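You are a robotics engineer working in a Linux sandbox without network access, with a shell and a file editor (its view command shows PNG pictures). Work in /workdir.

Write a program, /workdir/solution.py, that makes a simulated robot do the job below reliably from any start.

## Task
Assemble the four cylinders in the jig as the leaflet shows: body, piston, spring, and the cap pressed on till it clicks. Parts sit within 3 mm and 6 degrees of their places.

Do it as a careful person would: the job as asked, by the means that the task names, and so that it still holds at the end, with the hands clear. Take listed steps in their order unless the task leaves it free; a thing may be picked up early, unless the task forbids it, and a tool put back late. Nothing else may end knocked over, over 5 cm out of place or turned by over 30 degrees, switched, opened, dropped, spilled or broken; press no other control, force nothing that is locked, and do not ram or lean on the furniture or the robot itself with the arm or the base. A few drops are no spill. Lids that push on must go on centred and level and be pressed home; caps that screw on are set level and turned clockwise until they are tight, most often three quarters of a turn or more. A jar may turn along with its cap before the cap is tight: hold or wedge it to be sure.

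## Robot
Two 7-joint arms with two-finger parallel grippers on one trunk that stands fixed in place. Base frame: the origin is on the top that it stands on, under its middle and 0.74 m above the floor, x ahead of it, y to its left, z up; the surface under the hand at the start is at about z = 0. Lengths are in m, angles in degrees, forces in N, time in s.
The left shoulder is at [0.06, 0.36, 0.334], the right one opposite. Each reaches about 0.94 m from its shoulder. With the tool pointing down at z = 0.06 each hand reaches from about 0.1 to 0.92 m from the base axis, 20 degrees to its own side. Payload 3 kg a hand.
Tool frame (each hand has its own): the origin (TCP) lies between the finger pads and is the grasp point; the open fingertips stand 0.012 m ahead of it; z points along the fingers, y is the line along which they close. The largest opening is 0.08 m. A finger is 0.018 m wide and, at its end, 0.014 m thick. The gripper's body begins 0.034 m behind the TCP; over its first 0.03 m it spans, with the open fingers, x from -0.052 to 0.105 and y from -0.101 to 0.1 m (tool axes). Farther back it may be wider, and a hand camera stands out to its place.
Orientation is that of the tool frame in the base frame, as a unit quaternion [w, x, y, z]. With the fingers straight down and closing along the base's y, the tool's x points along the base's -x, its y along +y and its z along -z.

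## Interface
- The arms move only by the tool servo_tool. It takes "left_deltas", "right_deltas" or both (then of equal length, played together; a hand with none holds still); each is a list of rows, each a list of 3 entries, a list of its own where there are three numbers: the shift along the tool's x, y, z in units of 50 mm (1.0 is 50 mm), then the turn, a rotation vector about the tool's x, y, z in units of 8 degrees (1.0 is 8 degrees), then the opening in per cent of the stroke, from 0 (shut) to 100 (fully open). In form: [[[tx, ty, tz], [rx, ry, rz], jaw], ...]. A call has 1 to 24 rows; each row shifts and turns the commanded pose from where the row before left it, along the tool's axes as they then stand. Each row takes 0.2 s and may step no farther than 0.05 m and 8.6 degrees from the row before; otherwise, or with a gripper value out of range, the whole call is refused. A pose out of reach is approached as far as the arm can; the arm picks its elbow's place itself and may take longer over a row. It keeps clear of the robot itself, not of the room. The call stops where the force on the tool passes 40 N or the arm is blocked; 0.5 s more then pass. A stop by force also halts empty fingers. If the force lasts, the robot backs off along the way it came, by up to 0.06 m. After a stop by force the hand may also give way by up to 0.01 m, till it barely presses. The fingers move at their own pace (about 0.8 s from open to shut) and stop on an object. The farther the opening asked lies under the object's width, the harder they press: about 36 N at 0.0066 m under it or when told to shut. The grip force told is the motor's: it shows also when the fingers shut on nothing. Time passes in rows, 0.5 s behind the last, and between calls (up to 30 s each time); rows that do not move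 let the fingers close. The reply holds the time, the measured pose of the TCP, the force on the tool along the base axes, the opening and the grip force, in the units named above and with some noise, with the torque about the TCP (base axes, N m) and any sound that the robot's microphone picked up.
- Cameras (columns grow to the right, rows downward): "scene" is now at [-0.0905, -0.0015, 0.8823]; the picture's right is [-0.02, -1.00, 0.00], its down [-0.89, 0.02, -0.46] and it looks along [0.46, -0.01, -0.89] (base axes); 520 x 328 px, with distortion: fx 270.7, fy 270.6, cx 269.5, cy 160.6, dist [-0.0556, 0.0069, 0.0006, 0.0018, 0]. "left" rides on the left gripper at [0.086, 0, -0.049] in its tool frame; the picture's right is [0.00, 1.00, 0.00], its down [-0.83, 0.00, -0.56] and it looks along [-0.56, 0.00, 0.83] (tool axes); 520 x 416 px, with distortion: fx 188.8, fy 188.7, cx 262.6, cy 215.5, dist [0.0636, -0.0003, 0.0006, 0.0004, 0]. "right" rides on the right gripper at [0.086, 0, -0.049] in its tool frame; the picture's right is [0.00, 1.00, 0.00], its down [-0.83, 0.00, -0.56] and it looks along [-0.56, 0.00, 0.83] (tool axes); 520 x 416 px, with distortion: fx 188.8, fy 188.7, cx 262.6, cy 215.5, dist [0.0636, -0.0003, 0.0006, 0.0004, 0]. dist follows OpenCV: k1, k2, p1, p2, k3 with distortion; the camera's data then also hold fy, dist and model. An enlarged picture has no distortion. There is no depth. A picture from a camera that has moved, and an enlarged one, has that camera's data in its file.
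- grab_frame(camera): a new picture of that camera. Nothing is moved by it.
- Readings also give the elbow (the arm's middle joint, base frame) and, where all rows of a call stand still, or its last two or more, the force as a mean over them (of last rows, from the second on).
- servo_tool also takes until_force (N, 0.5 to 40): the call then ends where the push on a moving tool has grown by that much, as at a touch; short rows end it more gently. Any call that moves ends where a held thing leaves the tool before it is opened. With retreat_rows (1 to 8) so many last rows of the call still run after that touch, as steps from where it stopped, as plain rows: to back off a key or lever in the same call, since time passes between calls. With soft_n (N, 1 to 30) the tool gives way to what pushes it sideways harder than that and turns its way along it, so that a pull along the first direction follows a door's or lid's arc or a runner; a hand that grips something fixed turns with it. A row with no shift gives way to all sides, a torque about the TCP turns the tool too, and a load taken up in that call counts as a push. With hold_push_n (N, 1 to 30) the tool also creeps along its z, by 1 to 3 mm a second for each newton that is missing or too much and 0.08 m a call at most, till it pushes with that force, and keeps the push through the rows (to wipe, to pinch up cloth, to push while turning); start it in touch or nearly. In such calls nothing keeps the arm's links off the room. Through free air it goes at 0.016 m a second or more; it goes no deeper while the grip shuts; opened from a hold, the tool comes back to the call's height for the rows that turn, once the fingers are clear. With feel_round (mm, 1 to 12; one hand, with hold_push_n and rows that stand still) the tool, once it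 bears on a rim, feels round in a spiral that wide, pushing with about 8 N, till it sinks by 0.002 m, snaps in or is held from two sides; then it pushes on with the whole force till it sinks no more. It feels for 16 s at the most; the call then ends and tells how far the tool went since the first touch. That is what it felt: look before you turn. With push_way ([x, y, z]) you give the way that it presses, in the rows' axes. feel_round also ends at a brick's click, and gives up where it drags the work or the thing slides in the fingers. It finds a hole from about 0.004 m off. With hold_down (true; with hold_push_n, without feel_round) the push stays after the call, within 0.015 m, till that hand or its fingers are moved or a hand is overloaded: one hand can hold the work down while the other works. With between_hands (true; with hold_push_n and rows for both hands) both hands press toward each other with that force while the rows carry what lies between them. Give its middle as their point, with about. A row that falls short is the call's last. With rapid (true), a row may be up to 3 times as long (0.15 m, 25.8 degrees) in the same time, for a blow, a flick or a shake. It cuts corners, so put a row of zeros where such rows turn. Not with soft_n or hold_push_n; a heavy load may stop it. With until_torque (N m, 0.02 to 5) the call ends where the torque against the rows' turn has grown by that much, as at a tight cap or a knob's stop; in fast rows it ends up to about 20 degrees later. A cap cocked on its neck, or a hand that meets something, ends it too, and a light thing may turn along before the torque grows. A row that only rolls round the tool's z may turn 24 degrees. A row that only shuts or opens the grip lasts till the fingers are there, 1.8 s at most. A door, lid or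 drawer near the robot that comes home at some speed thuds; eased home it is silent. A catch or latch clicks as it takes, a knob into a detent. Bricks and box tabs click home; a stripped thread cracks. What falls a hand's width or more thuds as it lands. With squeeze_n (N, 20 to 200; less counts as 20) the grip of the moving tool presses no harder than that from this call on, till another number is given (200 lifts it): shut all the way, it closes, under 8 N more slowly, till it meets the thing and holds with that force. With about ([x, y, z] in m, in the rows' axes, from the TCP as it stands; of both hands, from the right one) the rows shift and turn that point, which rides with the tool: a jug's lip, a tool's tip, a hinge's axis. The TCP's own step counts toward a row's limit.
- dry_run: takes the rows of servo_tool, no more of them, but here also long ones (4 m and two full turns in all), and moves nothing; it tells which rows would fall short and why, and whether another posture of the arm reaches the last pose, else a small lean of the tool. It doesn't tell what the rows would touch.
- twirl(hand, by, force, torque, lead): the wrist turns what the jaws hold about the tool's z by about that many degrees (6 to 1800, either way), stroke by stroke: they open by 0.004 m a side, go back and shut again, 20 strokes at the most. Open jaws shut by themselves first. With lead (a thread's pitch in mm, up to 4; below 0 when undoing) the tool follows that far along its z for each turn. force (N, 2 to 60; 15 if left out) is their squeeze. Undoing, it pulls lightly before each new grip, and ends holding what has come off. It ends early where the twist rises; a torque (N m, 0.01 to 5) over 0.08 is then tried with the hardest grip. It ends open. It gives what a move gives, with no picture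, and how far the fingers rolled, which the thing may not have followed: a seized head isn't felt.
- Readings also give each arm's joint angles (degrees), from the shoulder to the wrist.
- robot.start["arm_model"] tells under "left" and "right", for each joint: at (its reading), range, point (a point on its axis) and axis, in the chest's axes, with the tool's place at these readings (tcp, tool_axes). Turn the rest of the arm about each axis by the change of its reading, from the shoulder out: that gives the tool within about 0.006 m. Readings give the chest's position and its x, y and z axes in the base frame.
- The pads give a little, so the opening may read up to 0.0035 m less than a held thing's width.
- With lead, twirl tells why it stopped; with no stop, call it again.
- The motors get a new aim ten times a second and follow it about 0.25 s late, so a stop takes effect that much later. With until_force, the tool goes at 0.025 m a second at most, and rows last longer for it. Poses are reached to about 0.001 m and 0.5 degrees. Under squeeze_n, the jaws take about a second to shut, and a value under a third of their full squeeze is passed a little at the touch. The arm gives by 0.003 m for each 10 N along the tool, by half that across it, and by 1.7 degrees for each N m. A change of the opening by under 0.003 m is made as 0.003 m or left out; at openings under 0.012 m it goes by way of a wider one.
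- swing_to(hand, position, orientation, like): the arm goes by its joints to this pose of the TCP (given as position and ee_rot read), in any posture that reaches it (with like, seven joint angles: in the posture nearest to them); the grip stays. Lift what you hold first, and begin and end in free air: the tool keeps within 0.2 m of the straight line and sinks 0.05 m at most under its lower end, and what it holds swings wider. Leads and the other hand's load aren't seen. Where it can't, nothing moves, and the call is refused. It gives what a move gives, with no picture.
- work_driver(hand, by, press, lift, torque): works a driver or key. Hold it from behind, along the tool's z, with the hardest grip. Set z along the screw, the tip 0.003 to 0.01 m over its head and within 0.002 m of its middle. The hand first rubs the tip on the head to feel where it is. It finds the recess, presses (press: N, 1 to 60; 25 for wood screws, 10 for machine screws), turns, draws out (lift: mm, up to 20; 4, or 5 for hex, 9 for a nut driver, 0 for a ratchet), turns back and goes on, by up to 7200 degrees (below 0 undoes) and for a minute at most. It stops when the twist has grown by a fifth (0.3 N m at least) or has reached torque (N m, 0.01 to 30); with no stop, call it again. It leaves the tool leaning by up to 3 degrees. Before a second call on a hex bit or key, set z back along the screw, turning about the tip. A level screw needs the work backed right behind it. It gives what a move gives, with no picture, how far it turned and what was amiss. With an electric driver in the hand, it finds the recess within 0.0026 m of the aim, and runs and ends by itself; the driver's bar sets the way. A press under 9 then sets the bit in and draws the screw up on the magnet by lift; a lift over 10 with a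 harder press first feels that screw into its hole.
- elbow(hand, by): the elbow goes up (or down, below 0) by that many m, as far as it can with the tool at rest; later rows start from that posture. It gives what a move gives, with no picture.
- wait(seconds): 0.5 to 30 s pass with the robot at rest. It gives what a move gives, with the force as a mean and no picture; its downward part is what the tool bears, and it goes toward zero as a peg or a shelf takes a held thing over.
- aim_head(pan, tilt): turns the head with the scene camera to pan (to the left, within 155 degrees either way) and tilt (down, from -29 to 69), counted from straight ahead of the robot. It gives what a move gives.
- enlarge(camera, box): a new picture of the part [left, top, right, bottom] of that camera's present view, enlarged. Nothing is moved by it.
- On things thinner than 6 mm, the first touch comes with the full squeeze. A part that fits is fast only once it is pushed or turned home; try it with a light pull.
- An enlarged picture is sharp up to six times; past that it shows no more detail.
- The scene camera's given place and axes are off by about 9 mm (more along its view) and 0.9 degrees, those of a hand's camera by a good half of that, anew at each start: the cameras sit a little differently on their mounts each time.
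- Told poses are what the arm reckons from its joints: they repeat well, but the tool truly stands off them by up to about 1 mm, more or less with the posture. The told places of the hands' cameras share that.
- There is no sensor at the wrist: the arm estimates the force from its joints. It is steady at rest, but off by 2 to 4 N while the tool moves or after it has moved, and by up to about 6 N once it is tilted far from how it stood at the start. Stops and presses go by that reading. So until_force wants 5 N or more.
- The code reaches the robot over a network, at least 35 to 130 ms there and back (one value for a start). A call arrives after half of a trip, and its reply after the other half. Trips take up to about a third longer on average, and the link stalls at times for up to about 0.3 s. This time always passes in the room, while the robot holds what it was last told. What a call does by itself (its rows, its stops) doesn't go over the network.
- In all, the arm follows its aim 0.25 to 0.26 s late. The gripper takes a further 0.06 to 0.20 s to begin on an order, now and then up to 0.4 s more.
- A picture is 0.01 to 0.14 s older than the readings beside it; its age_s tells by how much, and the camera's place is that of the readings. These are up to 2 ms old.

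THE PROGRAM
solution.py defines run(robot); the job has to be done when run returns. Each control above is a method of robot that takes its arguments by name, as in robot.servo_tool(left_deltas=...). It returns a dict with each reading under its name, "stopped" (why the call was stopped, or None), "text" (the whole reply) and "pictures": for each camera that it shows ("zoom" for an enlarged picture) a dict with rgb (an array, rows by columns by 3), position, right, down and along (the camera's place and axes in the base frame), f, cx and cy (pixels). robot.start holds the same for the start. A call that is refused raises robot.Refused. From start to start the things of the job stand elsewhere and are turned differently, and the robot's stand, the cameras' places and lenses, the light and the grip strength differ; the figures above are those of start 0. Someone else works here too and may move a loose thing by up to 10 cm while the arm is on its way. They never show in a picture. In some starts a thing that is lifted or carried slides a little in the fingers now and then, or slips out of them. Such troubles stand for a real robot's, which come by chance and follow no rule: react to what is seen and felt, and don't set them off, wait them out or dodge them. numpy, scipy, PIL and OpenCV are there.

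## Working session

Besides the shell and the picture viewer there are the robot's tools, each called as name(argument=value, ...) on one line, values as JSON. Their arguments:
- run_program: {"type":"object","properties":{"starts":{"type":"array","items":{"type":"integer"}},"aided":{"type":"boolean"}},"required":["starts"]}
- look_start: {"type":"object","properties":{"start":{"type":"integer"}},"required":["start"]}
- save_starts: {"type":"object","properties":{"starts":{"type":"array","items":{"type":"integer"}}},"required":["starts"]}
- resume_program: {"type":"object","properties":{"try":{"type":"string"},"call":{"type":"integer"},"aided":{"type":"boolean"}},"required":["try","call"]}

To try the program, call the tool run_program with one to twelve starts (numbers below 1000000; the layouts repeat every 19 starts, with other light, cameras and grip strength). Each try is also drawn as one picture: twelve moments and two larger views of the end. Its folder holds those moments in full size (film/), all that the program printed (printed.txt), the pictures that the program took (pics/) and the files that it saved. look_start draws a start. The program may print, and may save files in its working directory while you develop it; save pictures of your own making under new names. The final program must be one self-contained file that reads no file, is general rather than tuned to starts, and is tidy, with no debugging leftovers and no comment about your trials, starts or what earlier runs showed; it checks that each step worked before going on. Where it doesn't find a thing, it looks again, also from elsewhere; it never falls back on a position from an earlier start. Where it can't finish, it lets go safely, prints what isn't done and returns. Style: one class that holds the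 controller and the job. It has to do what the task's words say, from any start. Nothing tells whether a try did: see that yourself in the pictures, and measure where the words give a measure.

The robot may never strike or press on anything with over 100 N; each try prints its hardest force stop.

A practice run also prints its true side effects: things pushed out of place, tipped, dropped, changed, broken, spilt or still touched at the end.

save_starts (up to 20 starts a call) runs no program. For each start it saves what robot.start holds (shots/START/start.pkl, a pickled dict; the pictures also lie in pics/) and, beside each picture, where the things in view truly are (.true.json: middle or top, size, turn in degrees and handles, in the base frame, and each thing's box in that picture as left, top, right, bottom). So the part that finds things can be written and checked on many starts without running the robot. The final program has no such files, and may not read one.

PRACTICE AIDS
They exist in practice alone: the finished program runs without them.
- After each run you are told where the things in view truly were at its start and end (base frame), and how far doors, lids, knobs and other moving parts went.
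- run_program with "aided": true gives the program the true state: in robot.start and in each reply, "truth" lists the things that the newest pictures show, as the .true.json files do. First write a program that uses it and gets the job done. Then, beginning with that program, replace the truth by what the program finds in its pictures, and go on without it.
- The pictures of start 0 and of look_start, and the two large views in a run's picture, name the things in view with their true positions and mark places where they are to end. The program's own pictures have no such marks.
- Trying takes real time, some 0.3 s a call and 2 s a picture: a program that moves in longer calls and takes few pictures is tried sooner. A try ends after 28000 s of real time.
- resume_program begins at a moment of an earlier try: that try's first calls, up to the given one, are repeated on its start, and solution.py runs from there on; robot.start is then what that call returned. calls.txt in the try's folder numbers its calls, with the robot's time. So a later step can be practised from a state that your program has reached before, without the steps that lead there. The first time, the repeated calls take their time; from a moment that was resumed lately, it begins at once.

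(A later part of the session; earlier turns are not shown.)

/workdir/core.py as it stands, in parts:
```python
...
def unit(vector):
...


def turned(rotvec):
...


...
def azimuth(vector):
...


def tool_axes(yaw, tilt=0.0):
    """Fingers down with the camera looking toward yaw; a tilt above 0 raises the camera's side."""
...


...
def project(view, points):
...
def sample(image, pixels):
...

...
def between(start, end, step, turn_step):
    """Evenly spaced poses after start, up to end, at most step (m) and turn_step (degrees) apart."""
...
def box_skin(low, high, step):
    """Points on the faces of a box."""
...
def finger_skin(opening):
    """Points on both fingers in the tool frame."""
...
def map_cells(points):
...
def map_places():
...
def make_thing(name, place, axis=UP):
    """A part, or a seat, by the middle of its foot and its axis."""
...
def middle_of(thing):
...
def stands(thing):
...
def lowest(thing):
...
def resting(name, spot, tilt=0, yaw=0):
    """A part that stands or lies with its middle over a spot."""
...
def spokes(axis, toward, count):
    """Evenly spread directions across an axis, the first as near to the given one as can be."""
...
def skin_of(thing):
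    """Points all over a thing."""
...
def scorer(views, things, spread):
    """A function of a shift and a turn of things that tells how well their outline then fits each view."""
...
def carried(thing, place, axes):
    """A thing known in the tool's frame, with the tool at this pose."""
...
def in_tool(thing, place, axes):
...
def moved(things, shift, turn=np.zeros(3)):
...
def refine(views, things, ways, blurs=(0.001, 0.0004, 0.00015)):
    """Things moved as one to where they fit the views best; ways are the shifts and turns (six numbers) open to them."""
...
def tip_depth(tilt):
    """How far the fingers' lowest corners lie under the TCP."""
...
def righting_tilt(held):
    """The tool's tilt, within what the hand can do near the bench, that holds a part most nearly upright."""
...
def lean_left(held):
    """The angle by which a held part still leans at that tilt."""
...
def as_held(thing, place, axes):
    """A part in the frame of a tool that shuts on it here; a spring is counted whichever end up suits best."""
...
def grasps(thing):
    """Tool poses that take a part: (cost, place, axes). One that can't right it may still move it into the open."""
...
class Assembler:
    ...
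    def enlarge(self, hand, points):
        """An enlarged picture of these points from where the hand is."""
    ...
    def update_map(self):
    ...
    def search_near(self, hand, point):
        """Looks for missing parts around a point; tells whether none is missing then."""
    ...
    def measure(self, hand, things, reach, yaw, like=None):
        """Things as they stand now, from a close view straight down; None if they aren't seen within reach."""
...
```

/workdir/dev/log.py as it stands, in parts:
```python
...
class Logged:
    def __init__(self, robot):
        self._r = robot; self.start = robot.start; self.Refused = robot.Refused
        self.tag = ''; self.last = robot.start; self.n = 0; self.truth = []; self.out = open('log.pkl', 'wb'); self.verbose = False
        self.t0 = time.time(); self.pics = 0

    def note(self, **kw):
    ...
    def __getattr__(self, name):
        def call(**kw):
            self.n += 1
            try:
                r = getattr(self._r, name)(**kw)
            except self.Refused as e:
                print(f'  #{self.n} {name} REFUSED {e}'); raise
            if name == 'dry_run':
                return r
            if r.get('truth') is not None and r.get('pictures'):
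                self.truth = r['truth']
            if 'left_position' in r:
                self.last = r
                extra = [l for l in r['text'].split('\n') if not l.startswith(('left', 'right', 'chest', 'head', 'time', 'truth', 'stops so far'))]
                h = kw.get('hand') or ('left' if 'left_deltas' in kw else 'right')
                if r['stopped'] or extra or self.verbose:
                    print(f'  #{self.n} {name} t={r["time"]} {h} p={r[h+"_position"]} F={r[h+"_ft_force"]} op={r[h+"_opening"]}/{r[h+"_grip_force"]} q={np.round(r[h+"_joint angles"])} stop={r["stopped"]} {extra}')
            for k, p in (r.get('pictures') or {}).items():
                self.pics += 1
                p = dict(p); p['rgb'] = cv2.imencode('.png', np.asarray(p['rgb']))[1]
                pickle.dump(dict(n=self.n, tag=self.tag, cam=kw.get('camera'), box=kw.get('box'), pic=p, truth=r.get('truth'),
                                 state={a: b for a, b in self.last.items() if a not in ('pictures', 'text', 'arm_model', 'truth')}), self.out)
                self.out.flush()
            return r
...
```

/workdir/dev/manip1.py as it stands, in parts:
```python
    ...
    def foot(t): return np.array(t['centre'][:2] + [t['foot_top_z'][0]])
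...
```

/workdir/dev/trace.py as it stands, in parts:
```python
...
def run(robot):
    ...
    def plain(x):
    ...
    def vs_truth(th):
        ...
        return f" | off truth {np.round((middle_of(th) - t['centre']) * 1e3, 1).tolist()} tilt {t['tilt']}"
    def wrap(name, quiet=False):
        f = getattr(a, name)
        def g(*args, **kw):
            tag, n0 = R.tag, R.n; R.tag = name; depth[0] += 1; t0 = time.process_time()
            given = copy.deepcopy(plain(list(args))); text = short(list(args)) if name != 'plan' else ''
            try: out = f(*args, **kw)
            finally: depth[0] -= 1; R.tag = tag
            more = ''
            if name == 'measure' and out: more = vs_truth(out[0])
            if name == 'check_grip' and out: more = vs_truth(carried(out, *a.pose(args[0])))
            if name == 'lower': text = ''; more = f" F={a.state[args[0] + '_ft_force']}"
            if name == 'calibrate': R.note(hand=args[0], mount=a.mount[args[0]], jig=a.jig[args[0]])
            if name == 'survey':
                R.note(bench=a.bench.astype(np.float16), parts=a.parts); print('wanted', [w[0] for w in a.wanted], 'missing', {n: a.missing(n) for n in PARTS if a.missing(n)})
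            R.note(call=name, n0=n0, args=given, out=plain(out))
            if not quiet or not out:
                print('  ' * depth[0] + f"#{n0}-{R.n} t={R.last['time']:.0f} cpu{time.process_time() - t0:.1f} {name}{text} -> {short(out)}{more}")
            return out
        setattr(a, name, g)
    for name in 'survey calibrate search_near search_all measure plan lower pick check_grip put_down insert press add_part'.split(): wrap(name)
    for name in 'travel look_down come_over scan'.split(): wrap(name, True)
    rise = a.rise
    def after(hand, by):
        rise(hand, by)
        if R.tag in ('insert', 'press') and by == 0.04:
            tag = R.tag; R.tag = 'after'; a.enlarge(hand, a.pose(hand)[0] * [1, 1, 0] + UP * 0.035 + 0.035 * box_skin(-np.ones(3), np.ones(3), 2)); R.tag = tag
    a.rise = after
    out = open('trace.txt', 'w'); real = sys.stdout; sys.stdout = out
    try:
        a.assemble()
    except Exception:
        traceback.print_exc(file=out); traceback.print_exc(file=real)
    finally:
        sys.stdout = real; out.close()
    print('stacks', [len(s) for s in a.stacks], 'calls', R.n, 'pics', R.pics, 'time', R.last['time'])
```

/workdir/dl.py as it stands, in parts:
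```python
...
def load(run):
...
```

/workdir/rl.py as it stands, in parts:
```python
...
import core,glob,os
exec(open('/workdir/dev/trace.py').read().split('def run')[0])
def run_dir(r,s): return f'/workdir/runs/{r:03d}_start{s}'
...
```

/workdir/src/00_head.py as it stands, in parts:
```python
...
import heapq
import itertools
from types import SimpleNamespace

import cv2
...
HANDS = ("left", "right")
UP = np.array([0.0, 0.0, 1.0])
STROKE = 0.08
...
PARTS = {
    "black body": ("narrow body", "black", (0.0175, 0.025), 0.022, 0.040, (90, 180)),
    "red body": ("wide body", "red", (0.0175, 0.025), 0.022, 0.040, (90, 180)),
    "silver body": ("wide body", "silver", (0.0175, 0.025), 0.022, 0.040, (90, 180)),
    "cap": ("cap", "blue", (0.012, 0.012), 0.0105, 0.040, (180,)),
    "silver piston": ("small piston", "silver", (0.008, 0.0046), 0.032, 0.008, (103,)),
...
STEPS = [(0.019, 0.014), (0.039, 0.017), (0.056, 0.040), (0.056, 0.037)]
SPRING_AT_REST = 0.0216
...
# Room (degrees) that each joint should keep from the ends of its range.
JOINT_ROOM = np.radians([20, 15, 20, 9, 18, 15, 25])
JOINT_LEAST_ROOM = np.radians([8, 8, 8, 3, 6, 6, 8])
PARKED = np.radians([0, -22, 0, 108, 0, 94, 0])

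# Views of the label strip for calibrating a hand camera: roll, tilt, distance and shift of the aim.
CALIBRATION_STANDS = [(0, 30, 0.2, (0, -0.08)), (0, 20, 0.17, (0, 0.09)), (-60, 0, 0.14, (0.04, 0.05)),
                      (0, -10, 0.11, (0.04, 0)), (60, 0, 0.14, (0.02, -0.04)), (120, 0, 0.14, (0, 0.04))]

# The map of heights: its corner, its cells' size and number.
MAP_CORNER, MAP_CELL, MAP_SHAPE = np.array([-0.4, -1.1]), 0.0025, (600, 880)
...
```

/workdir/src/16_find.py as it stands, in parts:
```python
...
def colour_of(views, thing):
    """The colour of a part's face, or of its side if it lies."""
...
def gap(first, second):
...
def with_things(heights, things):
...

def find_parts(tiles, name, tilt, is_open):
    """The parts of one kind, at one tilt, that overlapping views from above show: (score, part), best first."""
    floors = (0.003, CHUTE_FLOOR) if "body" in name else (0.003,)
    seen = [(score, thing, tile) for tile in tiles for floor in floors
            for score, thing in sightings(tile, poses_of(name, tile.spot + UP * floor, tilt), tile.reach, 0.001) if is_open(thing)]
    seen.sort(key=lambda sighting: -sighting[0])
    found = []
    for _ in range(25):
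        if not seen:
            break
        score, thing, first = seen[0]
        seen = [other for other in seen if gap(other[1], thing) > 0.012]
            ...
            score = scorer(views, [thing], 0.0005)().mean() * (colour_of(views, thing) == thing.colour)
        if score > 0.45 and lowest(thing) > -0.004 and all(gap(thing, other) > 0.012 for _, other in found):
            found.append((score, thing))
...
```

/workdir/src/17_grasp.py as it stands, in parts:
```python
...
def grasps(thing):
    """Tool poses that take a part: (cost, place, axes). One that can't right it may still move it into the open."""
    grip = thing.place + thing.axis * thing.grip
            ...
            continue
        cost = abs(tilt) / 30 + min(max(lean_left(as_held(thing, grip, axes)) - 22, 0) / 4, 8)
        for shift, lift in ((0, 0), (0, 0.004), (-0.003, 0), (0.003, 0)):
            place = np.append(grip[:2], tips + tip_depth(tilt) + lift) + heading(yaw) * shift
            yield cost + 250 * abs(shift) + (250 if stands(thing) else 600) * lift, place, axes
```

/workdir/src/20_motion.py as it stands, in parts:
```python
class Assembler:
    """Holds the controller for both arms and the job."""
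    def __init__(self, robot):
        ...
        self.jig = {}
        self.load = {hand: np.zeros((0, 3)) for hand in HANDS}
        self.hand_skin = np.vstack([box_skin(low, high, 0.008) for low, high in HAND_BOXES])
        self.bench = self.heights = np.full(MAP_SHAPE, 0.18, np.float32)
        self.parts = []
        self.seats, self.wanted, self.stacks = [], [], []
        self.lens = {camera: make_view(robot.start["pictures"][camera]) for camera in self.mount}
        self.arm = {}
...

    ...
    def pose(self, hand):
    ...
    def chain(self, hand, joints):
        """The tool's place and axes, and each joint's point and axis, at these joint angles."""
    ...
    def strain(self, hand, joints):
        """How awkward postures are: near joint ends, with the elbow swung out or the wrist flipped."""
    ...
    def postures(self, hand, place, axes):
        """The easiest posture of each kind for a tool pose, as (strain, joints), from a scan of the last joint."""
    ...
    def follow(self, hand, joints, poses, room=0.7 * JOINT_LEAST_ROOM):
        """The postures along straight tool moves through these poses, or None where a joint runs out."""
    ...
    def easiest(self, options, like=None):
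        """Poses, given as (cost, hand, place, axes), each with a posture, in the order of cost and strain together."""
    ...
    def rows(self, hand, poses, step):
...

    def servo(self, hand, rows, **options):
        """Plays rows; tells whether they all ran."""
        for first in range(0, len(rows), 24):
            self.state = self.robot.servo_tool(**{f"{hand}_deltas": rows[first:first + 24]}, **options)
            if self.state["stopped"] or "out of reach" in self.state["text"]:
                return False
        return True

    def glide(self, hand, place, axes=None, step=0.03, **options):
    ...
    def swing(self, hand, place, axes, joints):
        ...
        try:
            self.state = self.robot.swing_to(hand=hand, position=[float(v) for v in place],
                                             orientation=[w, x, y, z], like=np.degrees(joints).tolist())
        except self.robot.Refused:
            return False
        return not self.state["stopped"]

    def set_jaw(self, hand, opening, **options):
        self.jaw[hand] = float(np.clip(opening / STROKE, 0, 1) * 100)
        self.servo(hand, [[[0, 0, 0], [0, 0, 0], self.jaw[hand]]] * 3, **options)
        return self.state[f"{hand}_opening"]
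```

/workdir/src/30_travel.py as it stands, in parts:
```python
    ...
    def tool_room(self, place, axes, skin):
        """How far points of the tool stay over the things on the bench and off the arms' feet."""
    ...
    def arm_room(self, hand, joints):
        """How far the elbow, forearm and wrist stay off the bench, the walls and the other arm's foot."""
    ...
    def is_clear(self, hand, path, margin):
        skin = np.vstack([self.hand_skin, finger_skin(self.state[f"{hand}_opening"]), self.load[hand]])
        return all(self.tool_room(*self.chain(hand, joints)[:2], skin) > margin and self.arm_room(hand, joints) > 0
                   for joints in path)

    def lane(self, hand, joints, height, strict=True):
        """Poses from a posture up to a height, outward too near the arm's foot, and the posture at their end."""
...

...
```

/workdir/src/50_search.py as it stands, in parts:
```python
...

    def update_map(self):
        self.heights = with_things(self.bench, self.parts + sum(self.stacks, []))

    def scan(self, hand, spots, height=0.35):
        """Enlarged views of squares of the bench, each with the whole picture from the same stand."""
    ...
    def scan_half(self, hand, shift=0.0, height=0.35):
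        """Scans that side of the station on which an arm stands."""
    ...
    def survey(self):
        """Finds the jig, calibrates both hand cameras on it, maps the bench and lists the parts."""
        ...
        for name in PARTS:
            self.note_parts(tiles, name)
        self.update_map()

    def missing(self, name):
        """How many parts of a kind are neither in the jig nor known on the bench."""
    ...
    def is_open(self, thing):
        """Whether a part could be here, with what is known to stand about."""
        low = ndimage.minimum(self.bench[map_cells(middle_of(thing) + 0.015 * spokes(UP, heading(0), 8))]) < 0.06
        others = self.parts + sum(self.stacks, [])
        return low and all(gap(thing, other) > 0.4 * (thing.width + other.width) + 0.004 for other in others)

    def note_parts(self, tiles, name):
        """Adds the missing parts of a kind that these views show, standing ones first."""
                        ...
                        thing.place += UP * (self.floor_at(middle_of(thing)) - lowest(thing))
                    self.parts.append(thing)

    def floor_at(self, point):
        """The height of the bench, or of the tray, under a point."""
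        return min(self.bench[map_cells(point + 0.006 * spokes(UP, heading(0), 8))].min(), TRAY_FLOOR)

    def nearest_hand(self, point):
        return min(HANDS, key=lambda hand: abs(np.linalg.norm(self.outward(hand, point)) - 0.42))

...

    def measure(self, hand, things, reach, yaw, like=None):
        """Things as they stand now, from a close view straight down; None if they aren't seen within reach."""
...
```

View /workdir/v/a.png

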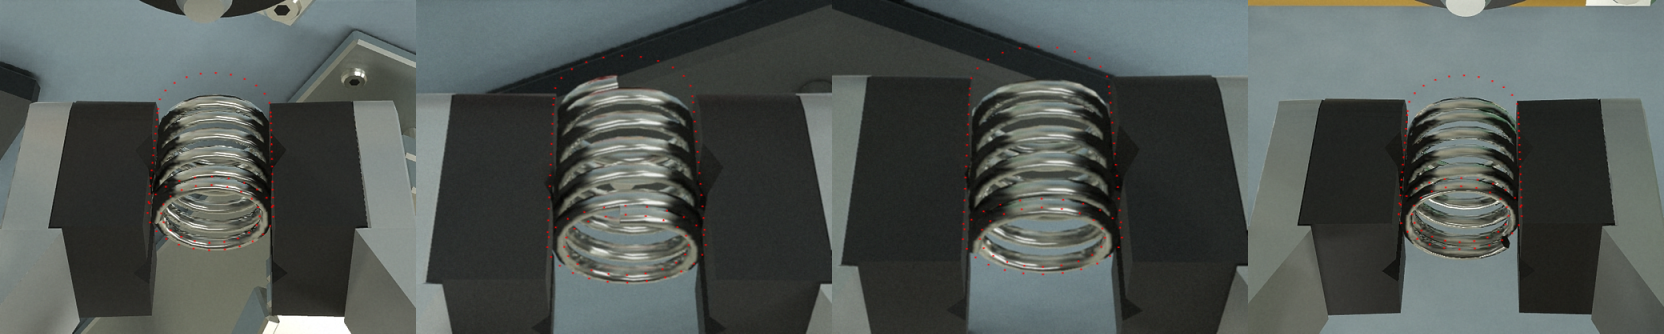

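```bash
cd /workdir && cp -r src src_old4 && python3 - <<'E'
import re
def sub(path, old, new, count=1):
    s=open(path).read(); assert old in s, (path, old); open(path,'w').write(s.replace(old,new,count))
sub('src/00_head.py','JOINT_ROOM = np.radians([20, 15, 20, 9, 18, 15, 25])','JOINT_ROOM = np.radians([20, 15, 20, 20, 18, 15, 25])')
sub('src/00_head.py','''PARKED = np.radians([0, -22, 0, 108, 0, 94, 0])
''','''PARKED = np.radians([0, -22, 0, 108, 0, 94, 0])

# The strain of a posture from which on a part is rather set down for the other hand.
HANDOVER_STRAIN = 5.0
TRIES_PER_STEP = 8
''')
sub('src/20_motion.py','''        self.parts = []
        self.seats, self.wanted, self.stacks = [], [], []
''','''        self.parts, self.doubted, self.failed_grasps = [], [], []
        self.seats, self.wanted, self.stacks, self.closed = [], [], [], set()
        self.clicks, self.dropped_at = 0, None
''')
sub('src/20_motion.py','''    def servo(self, hand, rows, **options):
        """Plays rows; tells whether they all ran."""
        for first in range(0, len(rows), 24):
            self.state = self.robot.servo_tool(**{f"{hand}_deltas": rows[first:first + 24]}, **options)
            if self.state["stopped"] or "out of reach" in self.state["text"]:
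                return False
        return True
''','''    def take_reply(self, hand, reply):
        """Keeps a move's readings, with any click or loss that it tells of; tells whether the move ran to its end."""
        self.state = reply
        self.clicks += bool(re.search("heard.*(snap|click)", reply["text"]))
        if "left the tool" in str(reply["stopped"]):
            self.dropped_at = self.pose(hand)[0]
        return not reply["stopped"] and "out of reach" not in reply["text"]

    def servo(self, hand, rows, **options):
        """Plays rows; tells whether they all ran."""
        return all(self.take_reply(hand, self.robot.servo_tool(**{f"{hand}_deltas": rows[first:first + 24]}, **options))
                   for first in range(0, len(rows), 24))
''')
sub('src/20_motion.py','''            self.state = self.robot.swing_to(hand=hand, position=[float(v) for v in place],
                                             orientation=[w, x, y, z], like=np.degrees(joints).tolist())
        except self.robot.Refused:
            return False
        return not self.state["stopped"]

    def set_jaw(self, hand, opening, **options):
        self.jaw[hand] = float(np.clip(opening / STROKE, 0, 1) * 100)
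        self.servo(hand, [[[0, 0, 0], [0, 0, 0], self.jaw[hand]]] * 3, **options)
        return self.state[f"{hand}_opening"]
''','''            reply = self.robot.swing_to(hand=hand, position=[float(v) for v in place],
                                        orientation=[w, x, y, z], like=np.degrees(joints).tolist())
        except self.robot.Refused:
            return False
        return self.take_reply(hand, reply)

    def stay(self, hand, **options):
        return self.servo(hand, [[[0, 0, 0], [0, 0, 0], self.jaw[hand]]] * 3, **options)

    def set_jaw(self, hand, opening, **options):
        self.jaw[hand] = float(np.clip(opening / STROKE, 0, 1) * 100)
        self.stay(hand, **options)
''')
sub('src/00_head.py','import itertools\n','import itertools\nimport re\n')
s=open('src/30_travel.py').read()
i=s.index('    def lane(')
s=s[:i]+'''    def gate(self, place, height, radius):
        """A place raised to a height and pushed out to a distance from the nearest arm's foot."""
        outward = min((self.outward(hand, place) for hand in HANDS), key=np.linalg.norm)
        return place + UP * max(height - place[2], 0) + unit(outward) * max(radius - np.linalg.norm(outward), 0)

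    def lane(self, hand, joints, height, radius, strict=True):
        """Poses that lead from a posture up and out to its gate, and the posture there; None if there is no way."""
        place, axes = self.chain(hand, joints)[:2]
        for radius, knee in itertools.product(np.unique(np.maximum(radius, (0, 0.28, 0.32, 0.37, 0.42))), (0.045, 0.02, 0.0)):
            poses = [(self.gate(place, min(height, place[2] + knee), 0), axes), (self.gate(place, height, radius), axes)]
            path = self.follow(hand, joints, poses, 0.7 * JOINT_LEAST_ROOM * strict)
            if path and (not strict or self.is_clear(hand, path[1:], 0.0) and self.strain(hand, path[-1]) < 4):
                return poses, path[-1]
        return None

    def route(self, hand, joints):
        """A clear way to a posture: poses to leave by, the posture to swing to (or None), poses to end by."""
        now, goal = self.joints(hand), self.chain(hand, joints)[:2]

        def suits(poses, margin):
            path = self.follow(hand, now, poses)
            fits = path and self.strain(hand, path[-1]) < self.strain(hand, joints) + 0.5
            return fits and abs(path[-1] - joints).max() < 0.6 and self.is_clear(hand, path[1:-1], margin)

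        if abs(now - joints).max() < 1.0 and suits([goal], 0.008):
            return [goal], None, []
        for height, radius in ((0.11, 0), (0.15, 0), (0.15, 0.26), (0.22, 0.26), (0.3, 0.32), (0.36, 0.37)):
            out = self.lane(hand, now, height, radius) or self.lane(hand, now, height, radius, strict=False)
            back = self.lane(hand, joints, height, radius)
            if out is None or back is None:
                continue
            sweep = np.linspace(out[1], back[1], 2 + int(abs(back[1] - out[1]).max() / 0.12))
            if not self.is_clear(hand, sweep[1:-1], 0.015):
                continue
            across, ending = [self.chain(hand, step)[:2] for step in sweep[1:-1]], back[0][::-1] + [goal]
            if abs(back[1] - out[1]).max() < 1.8 and suits(out[0] + across + ending, 0.0):
                return out[0] + across + ending, None, []
            if height > 0.12:
                return out[0], back[1], ending
        return None

    def travel(self, hand, place, axes, joints):
        """Takes the tool to a pose in that posture, over whatever stands between."""
        for _ in range(3):
            route = self.route(hand, joints)
            if route is not None:
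                leaving, posture, ending = route
                (ending or leaving)[-1] = (place, axes)
                if self.run_through(hand, leaving) and posture is not None and self.swing(hand, *ending[0], posture):
                    self.run_through(hand, ending)
            elif self.is_parked(hand):
                return False
            else:
                self.withdraw(hand)
            if np.linalg.norm(self.pose(hand)[0] - place) < 0.004 and abs(self.joints(hand) - joints).max() < 0.8:
                return True
        return False

    def run_through(self, hand, poses):
        return self.servo(hand, self.rows(hand, poses, 0.04))

    def withdraw(self, hand):
        """Gets out of a tight spot: up, out over everything, and from there to the parked posture."""
        place, axes = self.pose(hand)
        self.run_through(hand, [(place + UP * 0.04, axes), (self.gate(place + UP * 0.04, 0.36, 0.38), axes)])
        if self.pose(hand)[0][2] > 0.2:
            self.swing(hand, *self.chain(hand, PARKED)[:2], PARKED)

    def go_to_best(self, options, margin=0.01, like=None):
        """Goes to the easiest of some poses that is clear."""
        clear = (choice for choice in self.easiest(options, like) if self.is_clear(choice[0], [choice[3]], margin))
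        return any(self.travel(*choice) for choice in itertools.islice(clear, 5))

    def is_parked(self, hand):
        return abs(self.joints(hand) - PARKED).max() < 0.3

    def park(self, hand):
        """Raises an arm over its own foot, out of the other's way and the head camera's."""
        if not self.is_parked(hand) and not self.travel(hand, *self.chain(hand, PARKED)[:2], PARKED):
            raise RuntimeError(f"the {hand} arm could not be raised out of the way")

    def take_turn(self, hand):
        self.park(HANDS[1 - HANDS.index(hand)])
'''
open('src/30_travel.py','w').write(s)
E
cat > src/60_handle.py <<'E'

    # ---------------------------------------------------------------- handling

    def crowding(self, place, axes, fingers):
        """A cost for how far the fingers reach into what stands about, and for how near the hand comes to it."""
        points = place + fingers @ axes.T
        into = np.clip(self.heights[map_cells(points)] - points[:, 2], 0, 0.02)
        return 500 * into.max() + 3000 * into.mean() + 400 * max(0.006 - self.tool_room(place, axes, self.hand_skin), 0)

    def plan(self, options, opening, most_strain=np.inf):
        """The best of some poses (cost, hand, place, axes) low over the bench, as (hand, place, axes, joints), or None."""
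        fingers = finger_skin(opening)
        options = [(cost + self.crowding(place, axes, fingers) + 0.6 * self.is_parked(hand), hand, place, axes)
                   for cost, hand, place, axes in options]
        for choice in itertools.islice(self.easiest(options), 200):
            hand, joints = choice[0], choice[3]
            if self.strain(hand, joints) < most_strain and self.arm_room(hand, joints) > 0 and self.hover_over(*choice):
                return choice
        return None

    def hover_over(self, hand, place, axes, joints):
        """The lowest clear pose over this one from which there is a way up, as (place, axes, joints), or None."""
        for rise in (0.02, 0.035, 0.05, 0.07, 0.1, 0.14):
            path = self.follow(hand, joints, [(place + UP * rise, axes)])
            if path and self.is_clear(hand, path[-1:], 0.01) and self.lane(hand, path[-1], 0.15, 0):
                return place + UP * rise, axes, path[-1]
        return None

    def come_over(self, hand, place, axes, joints):
        hover = self.hover_over(hand, place, axes, joints)
        return hover is not None and self.travel(hand, *hover)

    def lower(self, hand, place, axes, stretch):
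        """Goes down to a pose, feeling its way over the last stretch; returns by how much it stayed above."""
        if self.pose(hand)[0][2] < (place + stretch)[2] or self.glide(hand, place + stretch, axes, step=0.005, until_force=10):
            self.glide(hand, place, axes, step=0.00125, until_force=6)
        return self.pose(hand)[0][2] - place[2]

    def rise(self, hand, by):
        self.glide(hand, self.pose(hand)[0] + UP * by, step=0.012)

    def holds(self, hand):
        held = self.held[hand]
        return held is not None and -0.004 < self.state[f"{hand}_opening"] - held.width < 0.002 + 0.005 * (held.name == "spring")

    def let_go(self, hand):
        self.set_jaw(hand, self.state[f"{hand}_opening"] + 0.012)
        self.held[hand] = None

    def seat_strain(self, hand, seat, tilt):
        """How awkward it is for a hand to work over a seat at this tilt; at worst it passes the part on."""
        place = self.seats[seat].place + UP * 0.06
        strains = [strain for yaw in range(0, 360, 30) for strain, _ in self.postures(hand, place, tool_axes(yaw, tilt))]
        return min(strains + [HANDOVER_STRAIN])

    def plan_grasp(self, thing, seat, hands):
        """The grasp that suits both the part's place and its seat; one like those that failed comes last."""
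        onward = functools.cache(self.seat_strain)
        options = []
        for (cost, place, axes, held), hand in itertools.product(grasps(thing), hands):
            cost += onward(hand, seat, round(righting_tilt(held))) if lean_left(held) < MOST_LEAN else HANDOVER_STRAIN
            cost += sum(1 + 2 * (np.trace(axes.T @ failed[2]) > 2.5) for failed in self.failed_grasps
                        if failed[0] == hand and np.linalg.norm(failed[1] - place) < 0.02)
            options.append((cost, hand, place, axes))
        choice = self.plan(options, thing.width + JAW_ROOM)
        if choice is None:
            raise RuntimeError(f"the hands can't get at a {thing.name}")
        return choice

    def pick(self, thing, seat):
        """Takes a part up and returns the hand that holds it; None if that failed, with the part looked for anew."""
        self.parts = [other for other in self.parts if other is not thing]
        self.update_map()
        choice = hand, _, axes, joints = self.plan_grasp(thing, seat, HANDS)
        self.update_map([thing])
        self.take_turn(hand)
        self.set_jaw(hand, thing.width + JAW_ROOM)
        seen = self.measure(hand, [thing], 0.012, azimuth(-axes[:, 0]), joints)
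        self.update_map()
        if seen is None:
            self.doubted.append(thing)
        else:
            choice = self.plan_grasp(seen[0], seat, [hand])
            if self.grip(seen[0], *choice):
                return hand
        self.failed_grasps.append(choice)
        self.search_near(hand, thing.place)
        return None

    def grip(self, thing, hand, place, axes, joints):
        """Shuts the fingers on a part and lifts it; tells whether they hold it then."""
        approach = -0.018 * axes[:, 2]
        if not self.come_over(hand, place + approach, axes, joints):
            return False
        short = self.lower(hand, place, axes, approach)
        if self.state["stopped"]:
            self.rise(hand, 0.001)
        if short < 0.007:
            held = self.held[hand] = as_held(thing, *self.pose(hand))
            held.place[1] -= (held.place + held.axis * held.grip)[1]
            self.set_jaw(hand, 0, squeeze_n=30)
            if not self.holds(hand):
                self.let_go(hand)
        raised = self.pose(hand)[0] + UP * 0.014
        self.servo(hand, self.rows(hand, [(raised, axes), (raised - 0.025 * axes[:, 2], axes)], 0.01))
        if not self.holds(hand):
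            self.let_go(hand)
        return self.holds(hand)

    def put_down(self, hand):
        """Sets the held part on bare bench that both hands reach, as nearly upright as can be, and lists it there."""
        held, tilt = self.held[hand], righting_tilt(self.held[hand])
        room = ndimage.distance_transform_edt(self.heights < 0.001)[::12, ::12].ravel() * MAP_CELL
        spots = map_places()[::12, ::12].reshape(-1, 3)
        costs = 5 * np.linalg.norm(spots - self.pose(hand)[0], axis=1) - 60 * np.minimum(room, 0.06) + 9 * (spots[:, 0] < 0.15)
        costs += sum(15 * np.maximum(abs(np.linalg.norm(self.outward(arm, spots), axis=1) - 0.56) - 0.18, 0) for arm in HANDS)
        options = []
        for spot, yaw in itertools.product(np.argsort(costs)[:25], range(0, 360, 30)):
            axes = tool_axes(yaw, tilt)
            height = max(0.001 - lowest(carried(held, np.zeros(3), axes)), tip_depth(tilt) + 0.0015, 0.02 * (tilt > 42))
            options.append((costs[spot] - costs.min(), hand, spots[spot] + UP * height, axes))
        choice = self.plan(options, held.width + JAW_ROOM)
        if choice is None or not self.come_over(*choice):
            raise RuntimeError(f"there is no room to set a {held.name} down")
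        self.lower(*choice[:3], UP * 0.012)
        if self.holds(hand):
            thing = carried(held, *self.pose(hand))
            self.parts.append(resting(thing.name, middle_of(thing) * [1, 1, 0], 90 * (not stands(thing)), azimuth(thing.axis)))
        self.let_go(hand)
        self.rise(hand, 0.04)
        self.update_map()

    # ---------------------------------------------------------------- fitting

    def rigid_stack(self, seat):
        """What shows a clean outline on a seat."""
        return [thing for thing in self.stacks[seat] if thing.name != "spring"] or [self.seats[seat]]

    def locate_seat(self, hand, seat, axes, joints):
        """Measures a seat with what stands on it, as this hand reckons; tells whether it was seen."""
        for turn in (0, 90):
            seen = self.measure(hand, self.rigid_stack(seat), 0.006, azimuth(-axes[:, 0]) + turn, joints)
            if seen is not None:
                for thing in [self.seats[seat]] + self.stacks[seat]:
                    thing.place[:2] = seen[0].place[:2]
                return True
        return False

    def line_up(self, hand, seat):
        """Looks how the held part now sits in the fingers; returns where over the seat its foot has to go.

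        Across the fingers the part and the seat are taken from one picture, so that the camera's errors cancel.
        """
        place, axes = self.pose(hand)
        thing, below, across = carried(self.held[hand], place, axes), self.rigid_stack(seat), axes[:, 1]
        corners = 0.027 * box_skin(-np.ones(3), np.ones(3), 2)
        view = self.enlarge(hand, np.vstack([middle_of(thing) + corners, below[0].place + corners]))
        fitted = fit_held(view, thing, place, across)
        view.screens = [fitted or thing]
        seen = refine([view], below, np.c_[[across, np.cross(across, UP)], np.zeros((2, 3))])
        if fitted is None or scorer([view], seen, 0.0004)()[0] < 0.35:
            return self.seats[seat].place
        self.held[hand] = in_tool(fitted, place, axes)
        return self.seats[seat].place + across * (across @ (seen[0].place - below[0].place))

    def upright_over(self, hand, spot, height, axes):
        """The tool pose, nearest to these axes, that holds its part upright with the foot at a height over a spot."""
        held = self.held[hand]
        axes = turned(np.cross(axes @ held.axis, UP)) @ axes
        return np.append(spot[:2], height) - axes @ held.place, axes

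    def insert(self, hand, seat):
        """Lowers the held part into its place on a seat; tells whether it went in."""
        held, (entry, home) = self.held[hand], STEPS[len(self.stacks[seat])]
        poses = [self.upright_over(hand, self.seats[seat].place, home + 0.002, tool_axes(yaw, righting_tilt(held)))
                 for yaw in range(0, 360, 15)]
        choice = self.plan([(0, hand, *pose) for pose in poses], held.width + JAW_ROOM, HANDOVER_STRAIN)
        if choice is None:
            return False
        axes, joints = choice[2:]
        if not self.locate_seat(hand, seat, axes, joints) or not self.holds(hand):
            return False
        if not self.come_over(hand, *self.upright_over(hand, self.seats[seat].place, entry - 0.015, axes), joints):
            return False
        depth, enough = home - 0.002 * (held.name != "spring"), (entry - home) / 2 + 0.0015
        for offset in [np.zeros(3), *0.0015 * spokes(UP, np.cross(axes[:, 1], UP), 6)[[0, 3, 1, 4, 2, 5]]]:
            if not self.holds(hand):
                return False
            place, axes = self.upright_over(hand, self.line_up(hand, seat) + offset, depth, axes)
            self.glide(hand, np.append(place[:2], self.pose(hand)[0][2]), axes)
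            if self.lower(hand, place, axes, UP * (entry - home + 0.006)) > enough and "body" in held.name and self.holds(hand):
                self.stay(hand, hold_push_n=10, feel_round=4, push_way=(-UP @ axes).tolist())
            if self.pose(hand)[0][2] - place[2] < enough:
                return self.holds(hand)
            self.rise(hand, 0.008)
        self.rise(hand, 0.03)
        return False

    def leave_on(self, hand, seat):
        """Lets an inserted part go; tells whether it is then seen in its place."""
        stack, name = self.stacks[seat], self.held[hand].name
        height = SPRING_AT_REST if name == "spring" else STEPS[len(stack)][1]
        thing = make_thing(name, np.append(self.seats[seat].place[:2], height))
        self.let_go(hand)
        self.rise(hand, 0.04)
        self.update_map([thing])
        (place, axes), region = self.pose(hand), middle_of(thing) + 0.033 * box_skin(-np.ones(3), np.ones(3), 2)
        for turn in (0, 60, -60):
            there = not turn or self.go_to_best([(0, hand, place, turned(UP * np.radians(turn)) @ axes)])
            if there and is_seen_in_place(self.enlarge(hand, region), thing, stack[:2]):
                stack.append(thing)
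                return True
        self.update_map()
        return False

    def press(self, seat):
        """Presses a cap on with the fingertips on both sides of the rod, gently at first, till it clicks."""
        cap, clicks = self.stacks[seat][-1], self.clicks
        options = [(0, hand, cap.place + UP * (cap.height + 0.025), tool_axes(yaw)) for hand in HANDS for yaw in range(0, 360, 15)]
        choice = self.plan(options, PRESS_OPENING)
        if choice is None:
            return
        hand, _, axes, joints = choice
        self.take_turn(hand)
        self.set_jaw(hand, PRESS_OPENING)
        if not self.locate_seat(hand, seat, axes, joints) or not self.come_over(hand, cap.place + UP * (cap.height + 0.025), axes, joints):
            return
        if self.lower(hand, cap.place + UP * (cap.height + 0.009), axes, UP * 0.007) < 0.007:
            for _ in range(10):
                if self.state[f"{hand}_ft_force"][2] > (20 if self.clicks > clicks or seat in self.closed else 31):
                    break
                self.glide(hand, self.pose(hand)[0] - UP * 0.0015)
        self.rise(hand, 0.04)
E
grep -n "commanded pose" runs/016_start7/trace.txt | sed 's/.*stop=//' | cut -c1-220 | sed 's/row [0-9]*/row N/;s/left hand/right hand/' | sort | uniq -c
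```

```text
      2 stopped in row N (right hand): the force on the tool changed by as much as was asked; the commanded pose now lies on the row's line, as far along as the tool got ["stopped in row 20 (left hand): the force on the tool cha
      1 stopped in row N (right hand): the force on the tool changed by as much as was asked; the commanded pose now lies on the row's line, as far along as the tool got ["stopped in row 21 (left hand): the force on the tool cha
      1 stopped in row N (right hand): the force on the tool changed by as much as was asked; the commanded pose now lies on the row's line, as far along as the tool got ["stopped in row 21 (right hand): the force on the tool c
      1 stopped in row N (right hand): the force on the tool changed by as much as was asked; the commanded pose now lies on the row's line, as far along as the tool got ["stopped in row 23 (right hand): the force on the tool c
      1 stopped in row N (right hand): the force on the tool changed by as much as was asked; the commanded pose now lies on the row's line, as far along as the tool got ["stopped in row 24 (left hand): the force on the tool cha
      1 stopped in row N (right hand): the force on the tool changed by as much as was asked; the commanded pose now lies on the row's line, as far along as the tool got ["stopped in row 5 (right hand): the force on the tool cha
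      1 stopped in row N (right hand): the force on the tool changed by as much as was asked; the commanded pose now lies on the row's line, as far along as the tool got ["stopped in row 7 (left hand): the force on the tool chang
      2 stopped in row N (right hand): the force on the tool changed by as much as was asked; the commanded pose now lies on the row's line, as far along as the tool got ["stopped in row 7 (right hand): the force on the tool cha
      1 stopped in row N (right hand): the force on the tool changed by as much as was asked; the commanded pose now lies on the row's line, as far along as the tool got ["stopped in row 9 (left hand): the force on the tool chang
      2 stopped in row N (right hand): the force on the tool changed by as much as was asked; the commanded pose now lies on the row's line, as far along as the tool got ["stopped in row 9 (right hand): the force on the tool cha
      2 stopped in row N (right hand): the force on the tool changed by as much as was asked; the commanded pose now lies on the row's line, as far along as the tool got ['heard: snap', "stopped in row 5 (left hand): the force on
      1 stopped in row N (right hand): the force on the tool changed by as much as was asked; the commanded pose now lies on the row's line, as far along as the tool got ['heard: snap', "stopped in row 5 (right hand): the force 
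      1 stopped in row N (right hand): the held thing left the tool; the commanded pose is now the measured one ['stopped in row 5 (right hand): the held thing left the tool; the commanded pose is now the measured one']
```

```bash
cd /workdir && python3 - <<'E'
def sub(path, old, new, count=1):
    s=open(path).read(); assert old in s, (path, old); open(path,'w').write(s.replace(old,new,count))
sub('src/00_head.py','''TRIES_PER_STEP = 8
''','''
# The fingers' opening beyond a part's width, their opening for pressing a cap, and the lean at which a part still goes in.
JAW_ROOM, PRESS_OPENING, MOST_LEAN = 0.013, 0.014, 10

# Tries for each step, and the shift and height of the stands for each new search of the whole station.
TRIES_PER_STEP = 8
SEARCH_STANDS = [(0.04, 0.3), (-0.04, 0.27), (0.08, 0.33)]
''')
sub('src/20_motion.py','''        self.load = {hand: np.zeros((0, 3)) for hand in HANDS}
''','''        self.held = dict.fromkeys(HANDS)
''')
sub('src/20_motion.py','self.clicks, self.dropped_at = 0, None','self.clicks, self.last_seen, self.search_stands = 0, None, list(SEARCH_STANDS)')
sub('src/20_motion.py','self.dropped_at = self.pose(hand)[0]','self.last_seen = self.pose(hand)[0]')
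sub('src/30_travel.py','''        skin = np.vstack([self.hand_skin, finger_skin(self.state[f"{hand}_opening"]), self.load[hand]])
''','''        load = [skin_of(self.held[hand])[::7]] if self.held[hand] else []
        skin = np.vstack([self.hand_skin, finger_skin(self.state[f"{hand}_opening"])] + load)
''')
sub('src/17_grasp.py','(cost, place, axes). One','(cost, place, axes, part as held). One')
sub('src/17_grasp.py','''        cost = abs(tilt) / 30 + min(max(lean_left(as_held(thing, grip, axes)) - 22, 0) / 4, 8)
''','''        held = as_held(thing, grip, axes)
        cost = abs(tilt) / 30 + min(max(lean_left(held) - 22, 0) / 4, 8)
''')
sub('src/17_grasp.py','* lift, place, axes','* lift, place, axes, held')
sub('src/16_find.py','''def find_parts(''','''def least_score(thing):
    """The score from which on a sighting counts; screw heads and washers look much like standing springs."""
    return 0.66 if thing.name == "spring" and stands(thing) else 0.45


def find_parts(''')
sub('src/16_find.py','if score > 0.45 and lowest','if score > least_score(thing) and lowest')
open('src/16_find.py','a').write('''

def fit_held(view, thing, tcp, across):
    """A held part where a view shows it, or None. It slides down easily; any other shift has to show plainly."""
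    def score(things):
        return scorer([view], things, 0.0004)()[0]

    ahead, pitch = np.cross(across, UP), across / 0.02
    ways = np.array([[*across, 0, 0, 0], [*UP, 0, 0, 0], [*ahead, 0, 0, 0], [*np.cross(pitch, middle_of(thing) - tcp), *pitch]])
    if thing.name == "spring":
        best = refine([view], [thing], ways[:1])
    else:
        best = max((refine([view], moved([thing], -UP * slide), ways[:2]) for slide in (0, 0.003, 0.006)), key=score)
        free = max((refine([view], moved([thing], shift), ways) for shift in 0.004 * np.array([0 * UP, -UP, ahead, -ahead])), key=score)
        best = free if score(free) > score(best) + 0.08 else best
    return best[0] if score(best) > 0.35 else None


def coil_contrast(view, spring):
    """How strongly the side of a standing spring's upper half is striped."""
    front = spokes(UP, view.place - spring.place, 24)[np.arange(-3, 4)]
    points = spring.place + 0.0062 * front[:, None] + np.arange(0.007, 0.0135, 0.0001)[:, None] * UP
    grey = np.log(sample(view.rgb, project(view, points)).min(2) + 15)
    return np.median(np.std(grey - ndimage.gaussian_filter1d(grey, 8, axis=1), axis=1))


def is_seen_in_place(view, thing, below):
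    """Whether a slanted view shows a part where it belongs, in or on those below it."""
    if thing.name == "spring":
        return coil_contrast(view, thing) > 0.15
    view.screens = below
    thing, = refine([view], [thing], np.eye(6)[:2], (0.001, 0.0004))
    return scorer([view], [thing], 0.0004)()[0] > 0.4 and (thing.name != "cap" or colour_of([view], thing) == thing.colour)
''')
sub('src/50_search.py','''    def update_map(self):
        self.heights = with_things(self.bench, self.parts + sum(self.stacks, []))''','''    def update_map(self, more=()):
        self.heights = with_things(self.bench, [*self.parts, *sum(self.stacks, []), *more])''')
sub('src/50_search.py','''        """Whether a part could be here, with what is known to stand about."""
''','''        """Whether a part could be here, with what is known to stand about and what close looks have not borne out."""
''')
sub('src/50_search.py','''        return low and all(''','''        doubts = sum(other.name == thing.name and gap(thing, other) < 0.008 for other in self.doubted)
        return low and doubts < 3 and all(''')
s=open('src/50_search.py').read()
i=s.index('    def nearest_hand'); j=s.index('    def measure')
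s=s[:i]+'''    def search_near(self, hand, name, point):
        """Looks for a missing part around a point, in widening rounds."""
        for offsets in ([(-0.05, 0), (0.05, 0)], [(0.06, 0.1), (-0.06, 0.1), (-0.06, -0.1), (0.06, -0.1)]):
            if self.missing(name) > 0:
                self.note_parts(self.scan(hand, [np.append(point[:2] + offset, 0) for offset in offsets]), name)

    def search_all(self):
        """Looks for missing parts all over the station, from other stands than before."""
        shift, height = self.search_stands.pop(0)
        for hand in HANDS:
            if any(self.missing(name) > 0 for name in PARTS):
                tiles = self.scan_half(hand, shift, height)
                for name in PARTS:
                    self.note_parts(tiles, name)

'''+s[j:]
s=s.replace('''                    self.parts.append(thing)

    def floor_at''','''                    self.parts.append(thing)
        self.update_map()

    def floor_at''').replace('''            self.note_parts(tiles, name)
        self.update_map()

    def missing''','''            self.note_parts(tiles, name)

    def missing''')
open('src/50_search.py','w').write(s)
s=open('src/60_handle.py').read()
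i=s.index('    def pick('); j=s.index('    def grip(')
s=s[:i]+'''    def pick(self, thing, seat):
        """Tries to take a part up, after a close look at it; returns the hand that tried."""
        self.parts, self.last_seen = [other for other in self.parts if other is not thing], thing.place
        self.update_map()
        choice = hand, _, axes, joints = self.plan_grasp(thing, seat, HANDS)
        self.update_map([thing])
        self.take_turn(hand)
        self.set_jaw(hand, thing.width + JAW_ROOM)
        seen = self.measure(hand, [thing], 0.012, azimuth(-axes[:, 0]), joints)
        if seen is None:
            self.doubted.append(thing)
        else:
            self.update_map()
            choice = self.plan_grasp(seen[0], seat, [hand])
            self.grip(seen[0], *choice)
        if not self.holds(hand):
            self.failed_grasps.append(choice)
        return hand

    def grip(self, thing, hand, place, axes, joints):
        """Shuts the fingers on a part, if they get down beside it, and lifts it."""
        approach = -0.018 * axes[:, 2]
        if not self.come_over(hand, place + approach, axes, joints):
            return
        short = self.lower(hand, place, axes, approach)
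        if self.state["stopped"]:
            self.rise(hand, 0.001)
        if short < 0.007:
            held = self.held[hand] = as_held(thing, *self.pose(hand))
            held.place[1] -= (held.place + held.axis * held.grip)[1]
            self.set_jaw(hand, 0, squeeze_n=30)
            if not self.holds(hand):
                self.let_go(hand)
        raised = self.pose(hand)[0] + UP * 0.014
        self.servo(hand, self.rows(hand, [(raised, axes), (raised - 0.025 * axes[:, 2], axes)], 0.01))

'''+s[s.index('    def put_down('):]
s=s.replace('''        """Lets an inserted part go; tells whether it is then seen in its place."""''','''        """Lets an inserted part go, and counts it as fitted once it is seen in its place."""''')
s=s.replace('''                stack.append(thing)
                return True
        self.update_map()
        return False
''','''                stack.append(thing)
                return
''')
s=s.replace('''        self.let_go(hand)
        self.rise(hand, 0.04)
        self.update_map([thing])''','''        self.let_go(hand)
        self.rise(hand, 0.04)
        self.update_map([thing])''')
s=s.replace('''        held = self.held[hand]
        return held is not None''','''        held = self.held[hand]
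        return held is not None''')
s=s.replace('''        self.set_jaw(hand, self.state[f"{hand}_opening"] + 0.012)
        self.held[hand] = None
''','''        self.set_jaw(hand, self.state[f"{hand}_opening"] + 0.012)
        self.held[hand] = None
''')
s=s.replace('''        cap, clicks = self.stacks[seat][-1], self.clicks
        options = [(0, hand, cap.place + UP * (cap.height + 0.025), tool_axes(yaw)) for hand in HANDS for yaw in range(0, 360, 15)]
        choice = self.plan(options, PRESS_OPENING)
''','''        cap, above = self.stacks[seat][-1], UP * (self.stacks[seat][-1].height + 0.025)
        choice = self.plan([(0, hand, cap.place + above, tool_axes(yaw)) for hand in HANDS for yaw in range(0, 360, 15)], PRESS_OPENING)
''')
s=s.replace('''not self.come_over(hand, cap.place + UP * (cap.height + 0.025), axes, joints):
            return
        if self.lower(hand, cap.place + UP * (cap.height + 0.009), axes, UP * 0.007) < 0.007:
            for _ in range(10):
                if self.state[f"{hand}_ft_force"][2] > (20 if self.clicks > clicks or seat in self.closed else 31):
''','''not self.come_over(hand, cap.place + above, axes, joints):
            return
        if self.lower(hand, cap.place + above - UP * 0.016, axes, UP * 0.007) < 0.008:
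            for _ in range(10):
                if self.state[f"{hand}_ft_force"][2] > (20 if seat in self.clicked else 31):
''')
open('src/60_handle.py','w').write(s)
sub('src/20_motion.py','''        self.seats, self.wanted, self.stacks, self.closed = [], [], [], set()
        self.clicks, self.last_seen, self.search_stands = 0, None, list(SEARCH_STANDS)
''','''        self.last_seen, self.search_stands = None, list(SEARCH_STANDS)
        self.seats, self.wanted, self.stacks = [], [], []
        self.clicked, self.pressed = set(), set()
''')
sub('src/20_motion.py','''        self.clicks += bool(re.search("heard.*(snap|click)", reply["text"]))
''','''        if re.search("heard.*(snap|click)", reply["text"]):
            self.clicked |= {k for k, seat in enumerate(self.seats) if len(self.stacks[k]) >= 3
                             and np.linalg.norm((seat.place - self.pose(hand)[0])[:2]) < 0.02}
''')
sub('src/60_handle.py','''                self.glide(hand, self.pose(hand)[0] - UP * 0.0015)
''','''                self.glide(hand, self.pose(hand)[0] - UP * 0.0015)
            self.pressed |= self.clicked & {seat}
''')
sub('src/60_handle.py','''        thing = make_thing(name, np.append(self.seats[seat].place[:2], height))
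''','''        thing = make_thing(name, np.append(self.seats[seat].place[:2], height))
        self.last_seen = thing.place
''')
sub('src/60_handle.py','''        self.lower(*choice[:3], UP * 0.012)
        if self.holds(hand):''','''        self.lower(*choice[:3], UP * 0.012)
        if self.holds(hand):''')
E
cat > src/70_job.py <<'E'

    # ---------------------------------------------------------------- the job

    def add_part(self, seat):
        """One try at fetching the next part for a seat and fitting it."""
        name = self.wanted[seat][len(self.stacks[seat])]
        if self.search_stands and not any(thing.name == name for thing in self.parts):
            self.search_all()
        choices = [thing for thing in self.parts if thing.name == name]
        if not choices:
            return
        missing = self.missing(name)
        hand = self.pick(min(choices, key=lambda thing: gap(thing, self.seats[seat]) + (not stands(thing))), seat)
        if self.holds(hand) and lean_left(self.held[hand]) < MOST_LEAN and self.insert(hand, seat):
            self.leave_on(hand, seat)
        elif self.holds(hand):
            self.put_down(hand)
        if self.missing(name) > missing:
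            self.held[hand] = None
            self.search_near(hand, name, self.last_seen)

    def assemble(self):
        """All bodies, then all pistons, all springs and all caps, each cap pressed home at once."""
        for step, seat in itertools.product(range(4), range(4)):
            for _ in range(TRIES_PER_STEP):
                if len(self.stacks[seat]) == step:
                    self.add_part(seat)
                if len(self.stacks[seat]) == 4 and seat not in self.pressed:
                    self.press(seat)

    def finish(self):
        """Sets down what is still held, raises both arms and tells what is not done."""
        for hand in HANDS:
            try:
                if self.holds(hand):
                    self.put_down(hand)
                self.park(hand)
            except (RuntimeError, self.robot.Refused) as trouble:
                print(f"While clearing away: {trouble}.")
        if not self.stacks:
            print("Not done: no cylinder is assembled.")
        for seat, stack in enumerate(self.stacks):
            if seat not in self.pressed:
                lacking = ", ".join(self.wanted[seat][len(stack):]) or "its cap's click"
                print(f"Not done: cylinder {seat + 1} from the left lacks {lacking}.")

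    def work(self):
        try:
            self.survey()
            self.assemble()
        except (RuntimeError, self.robot.Refused) as trouble:
            print(f"Stopped: {trouble}.")
        self.finish()


def run(robot):
    Assembler(robot).work()
E
python3 - <<'E'
def sub(path, old, new, count=1):
    s=open(path).read(); assert old in s, (path, old); open(path,'w').write(s.replace(old,new,count))
p='/workdir/dev/trace.py'
s=open(p).read()
i=s.index("    def wrap(")
s=s[:i]+'''    def wrap(name, quiet=False):
        f = getattr(a, name)
        def g(*args, **kw):
            tag, n0 = R.tag, R.n; R.tag = name; depth[0] += 1; t0 = time.process_time()
            given = copy.deepcopy(plain(list(args))); text = short(list(args)) if name not in ('plan', 'calibrate') else ''
            before = copy.deepcopy(a.held)
            try: out = f(*args, **kw)
            finally: depth[0] -= 1; R.tag = tag
            more = ''
            if name == 'measure' and out: more = vs_truth(out[0])
            if name in ('line_up', 'grip', 'pick'):
                h = out if name == 'pick' else args[0] if name == 'line_up' else args[1]
                more = f" held {short(a.held[h])} holds {a.holds(h)}" + (vs_truth(carried(a.held[h], *a.pose(h))) if a.held[h] and name == 'line_up' else '')
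                if name == 'line_up': text = ''; more += f" was {short(before[h])} shift {short(out - a.seats[args[1]].place)}"
            if name == 'lower': text = ''; more = f" F={a.state[args[0] + '_ft_force']}"
            if name in ('add_part', 'press'): more = f" stacks {[len(s) for s in a.stacks]} clicked {sorted(a.clicked)}"
            if name in ('search_near', 'search_all'): more = ' ' + ' '.join(short(t) for t in a.parts if name == 'search_all' or t.name == args[1])
            if name == 'calibrate': R.note(hand=args[0], mount=a.mount[args[0]], jig=a.jig[args[0]])
            if name == 'survey':
                R.note(bench=a.bench.astype(np.float16), parts=a.parts); print('wanted', [w[0] for w in a.wanted], 'missing', {n: a.missing(n) for n in PARTS if a.missing(n)})
            R.note(call=name, n0=n0, args=given, out=plain(out), held=before, stacks=copy.deepcopy(a.stacks), seats=copy.deepcopy(a.seats), parts=copy.deepcopy(a.parts))
            if not quiet or not out:
                print('  ' * depth[0] + f"#{n0}-{R.n} t={R.last['time']:.0f} cpu{time.process_time() - t0:.1f} {name}{text} -> {short(out) if name != 'calibrate' else len(out)}{more}", flush=True)
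            if name in EVENTS and (name != 'measure' or not out) or name == 'insert' and not out:
                events.append(f"{name}@{n0}")
            return out
        setattr(a, name, g)
    events = []; EVENTS = 'search_near search_all measure put_down withdraw'.split()
    for name in 'survey calibrate search_near search_all measure plan lower pick grip line_up put_down insert leave_on press add_part withdraw'.split(): wrap(name)
    for name in 'travel look_down come_over scan'.split(): wrap(name, True)
    out = open('trace.txt', 'w'); real = sys.stdout; sys.stdout = out
    try:
        a.work()
    except Exception:
        traceback.print_exc(file=out); traceback.print_exc(file=real)
    finally:
        sys.stdout = real; out.close()
    print(*[l for l in open('trace.txt') if l.startswith(('Not done', 'Stopped', 'While'))], end='')
    print('stacks', [len(s) for s in a.stacks], 'pressed', sorted(a.pressed), 'calls', R.n, 'pics', R.pics, 'time', R.last['time'], *events)
'''
open(p,'w').write(s)
sub('/workdir/dev/log.py','''                self.last = r
''','''                self.last = r
                pickle.dump(dict(reply=True, n=self.n, what=name, state={a: b for a, b in r.items() if a not in ('pictures', 'arm_model', 'truth')}), self.out)
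''')
sub('/workdir/dev/log.py','''stop={r["stopped"]} {extra}')''','''stop={str(r["stopped"])[:70]} {[e[:200] for e in extra if not e.startswith("stopped in row")]}')''')
E
cd /workdir; ./build.sh trace && echo ok
```

```text
ok
```

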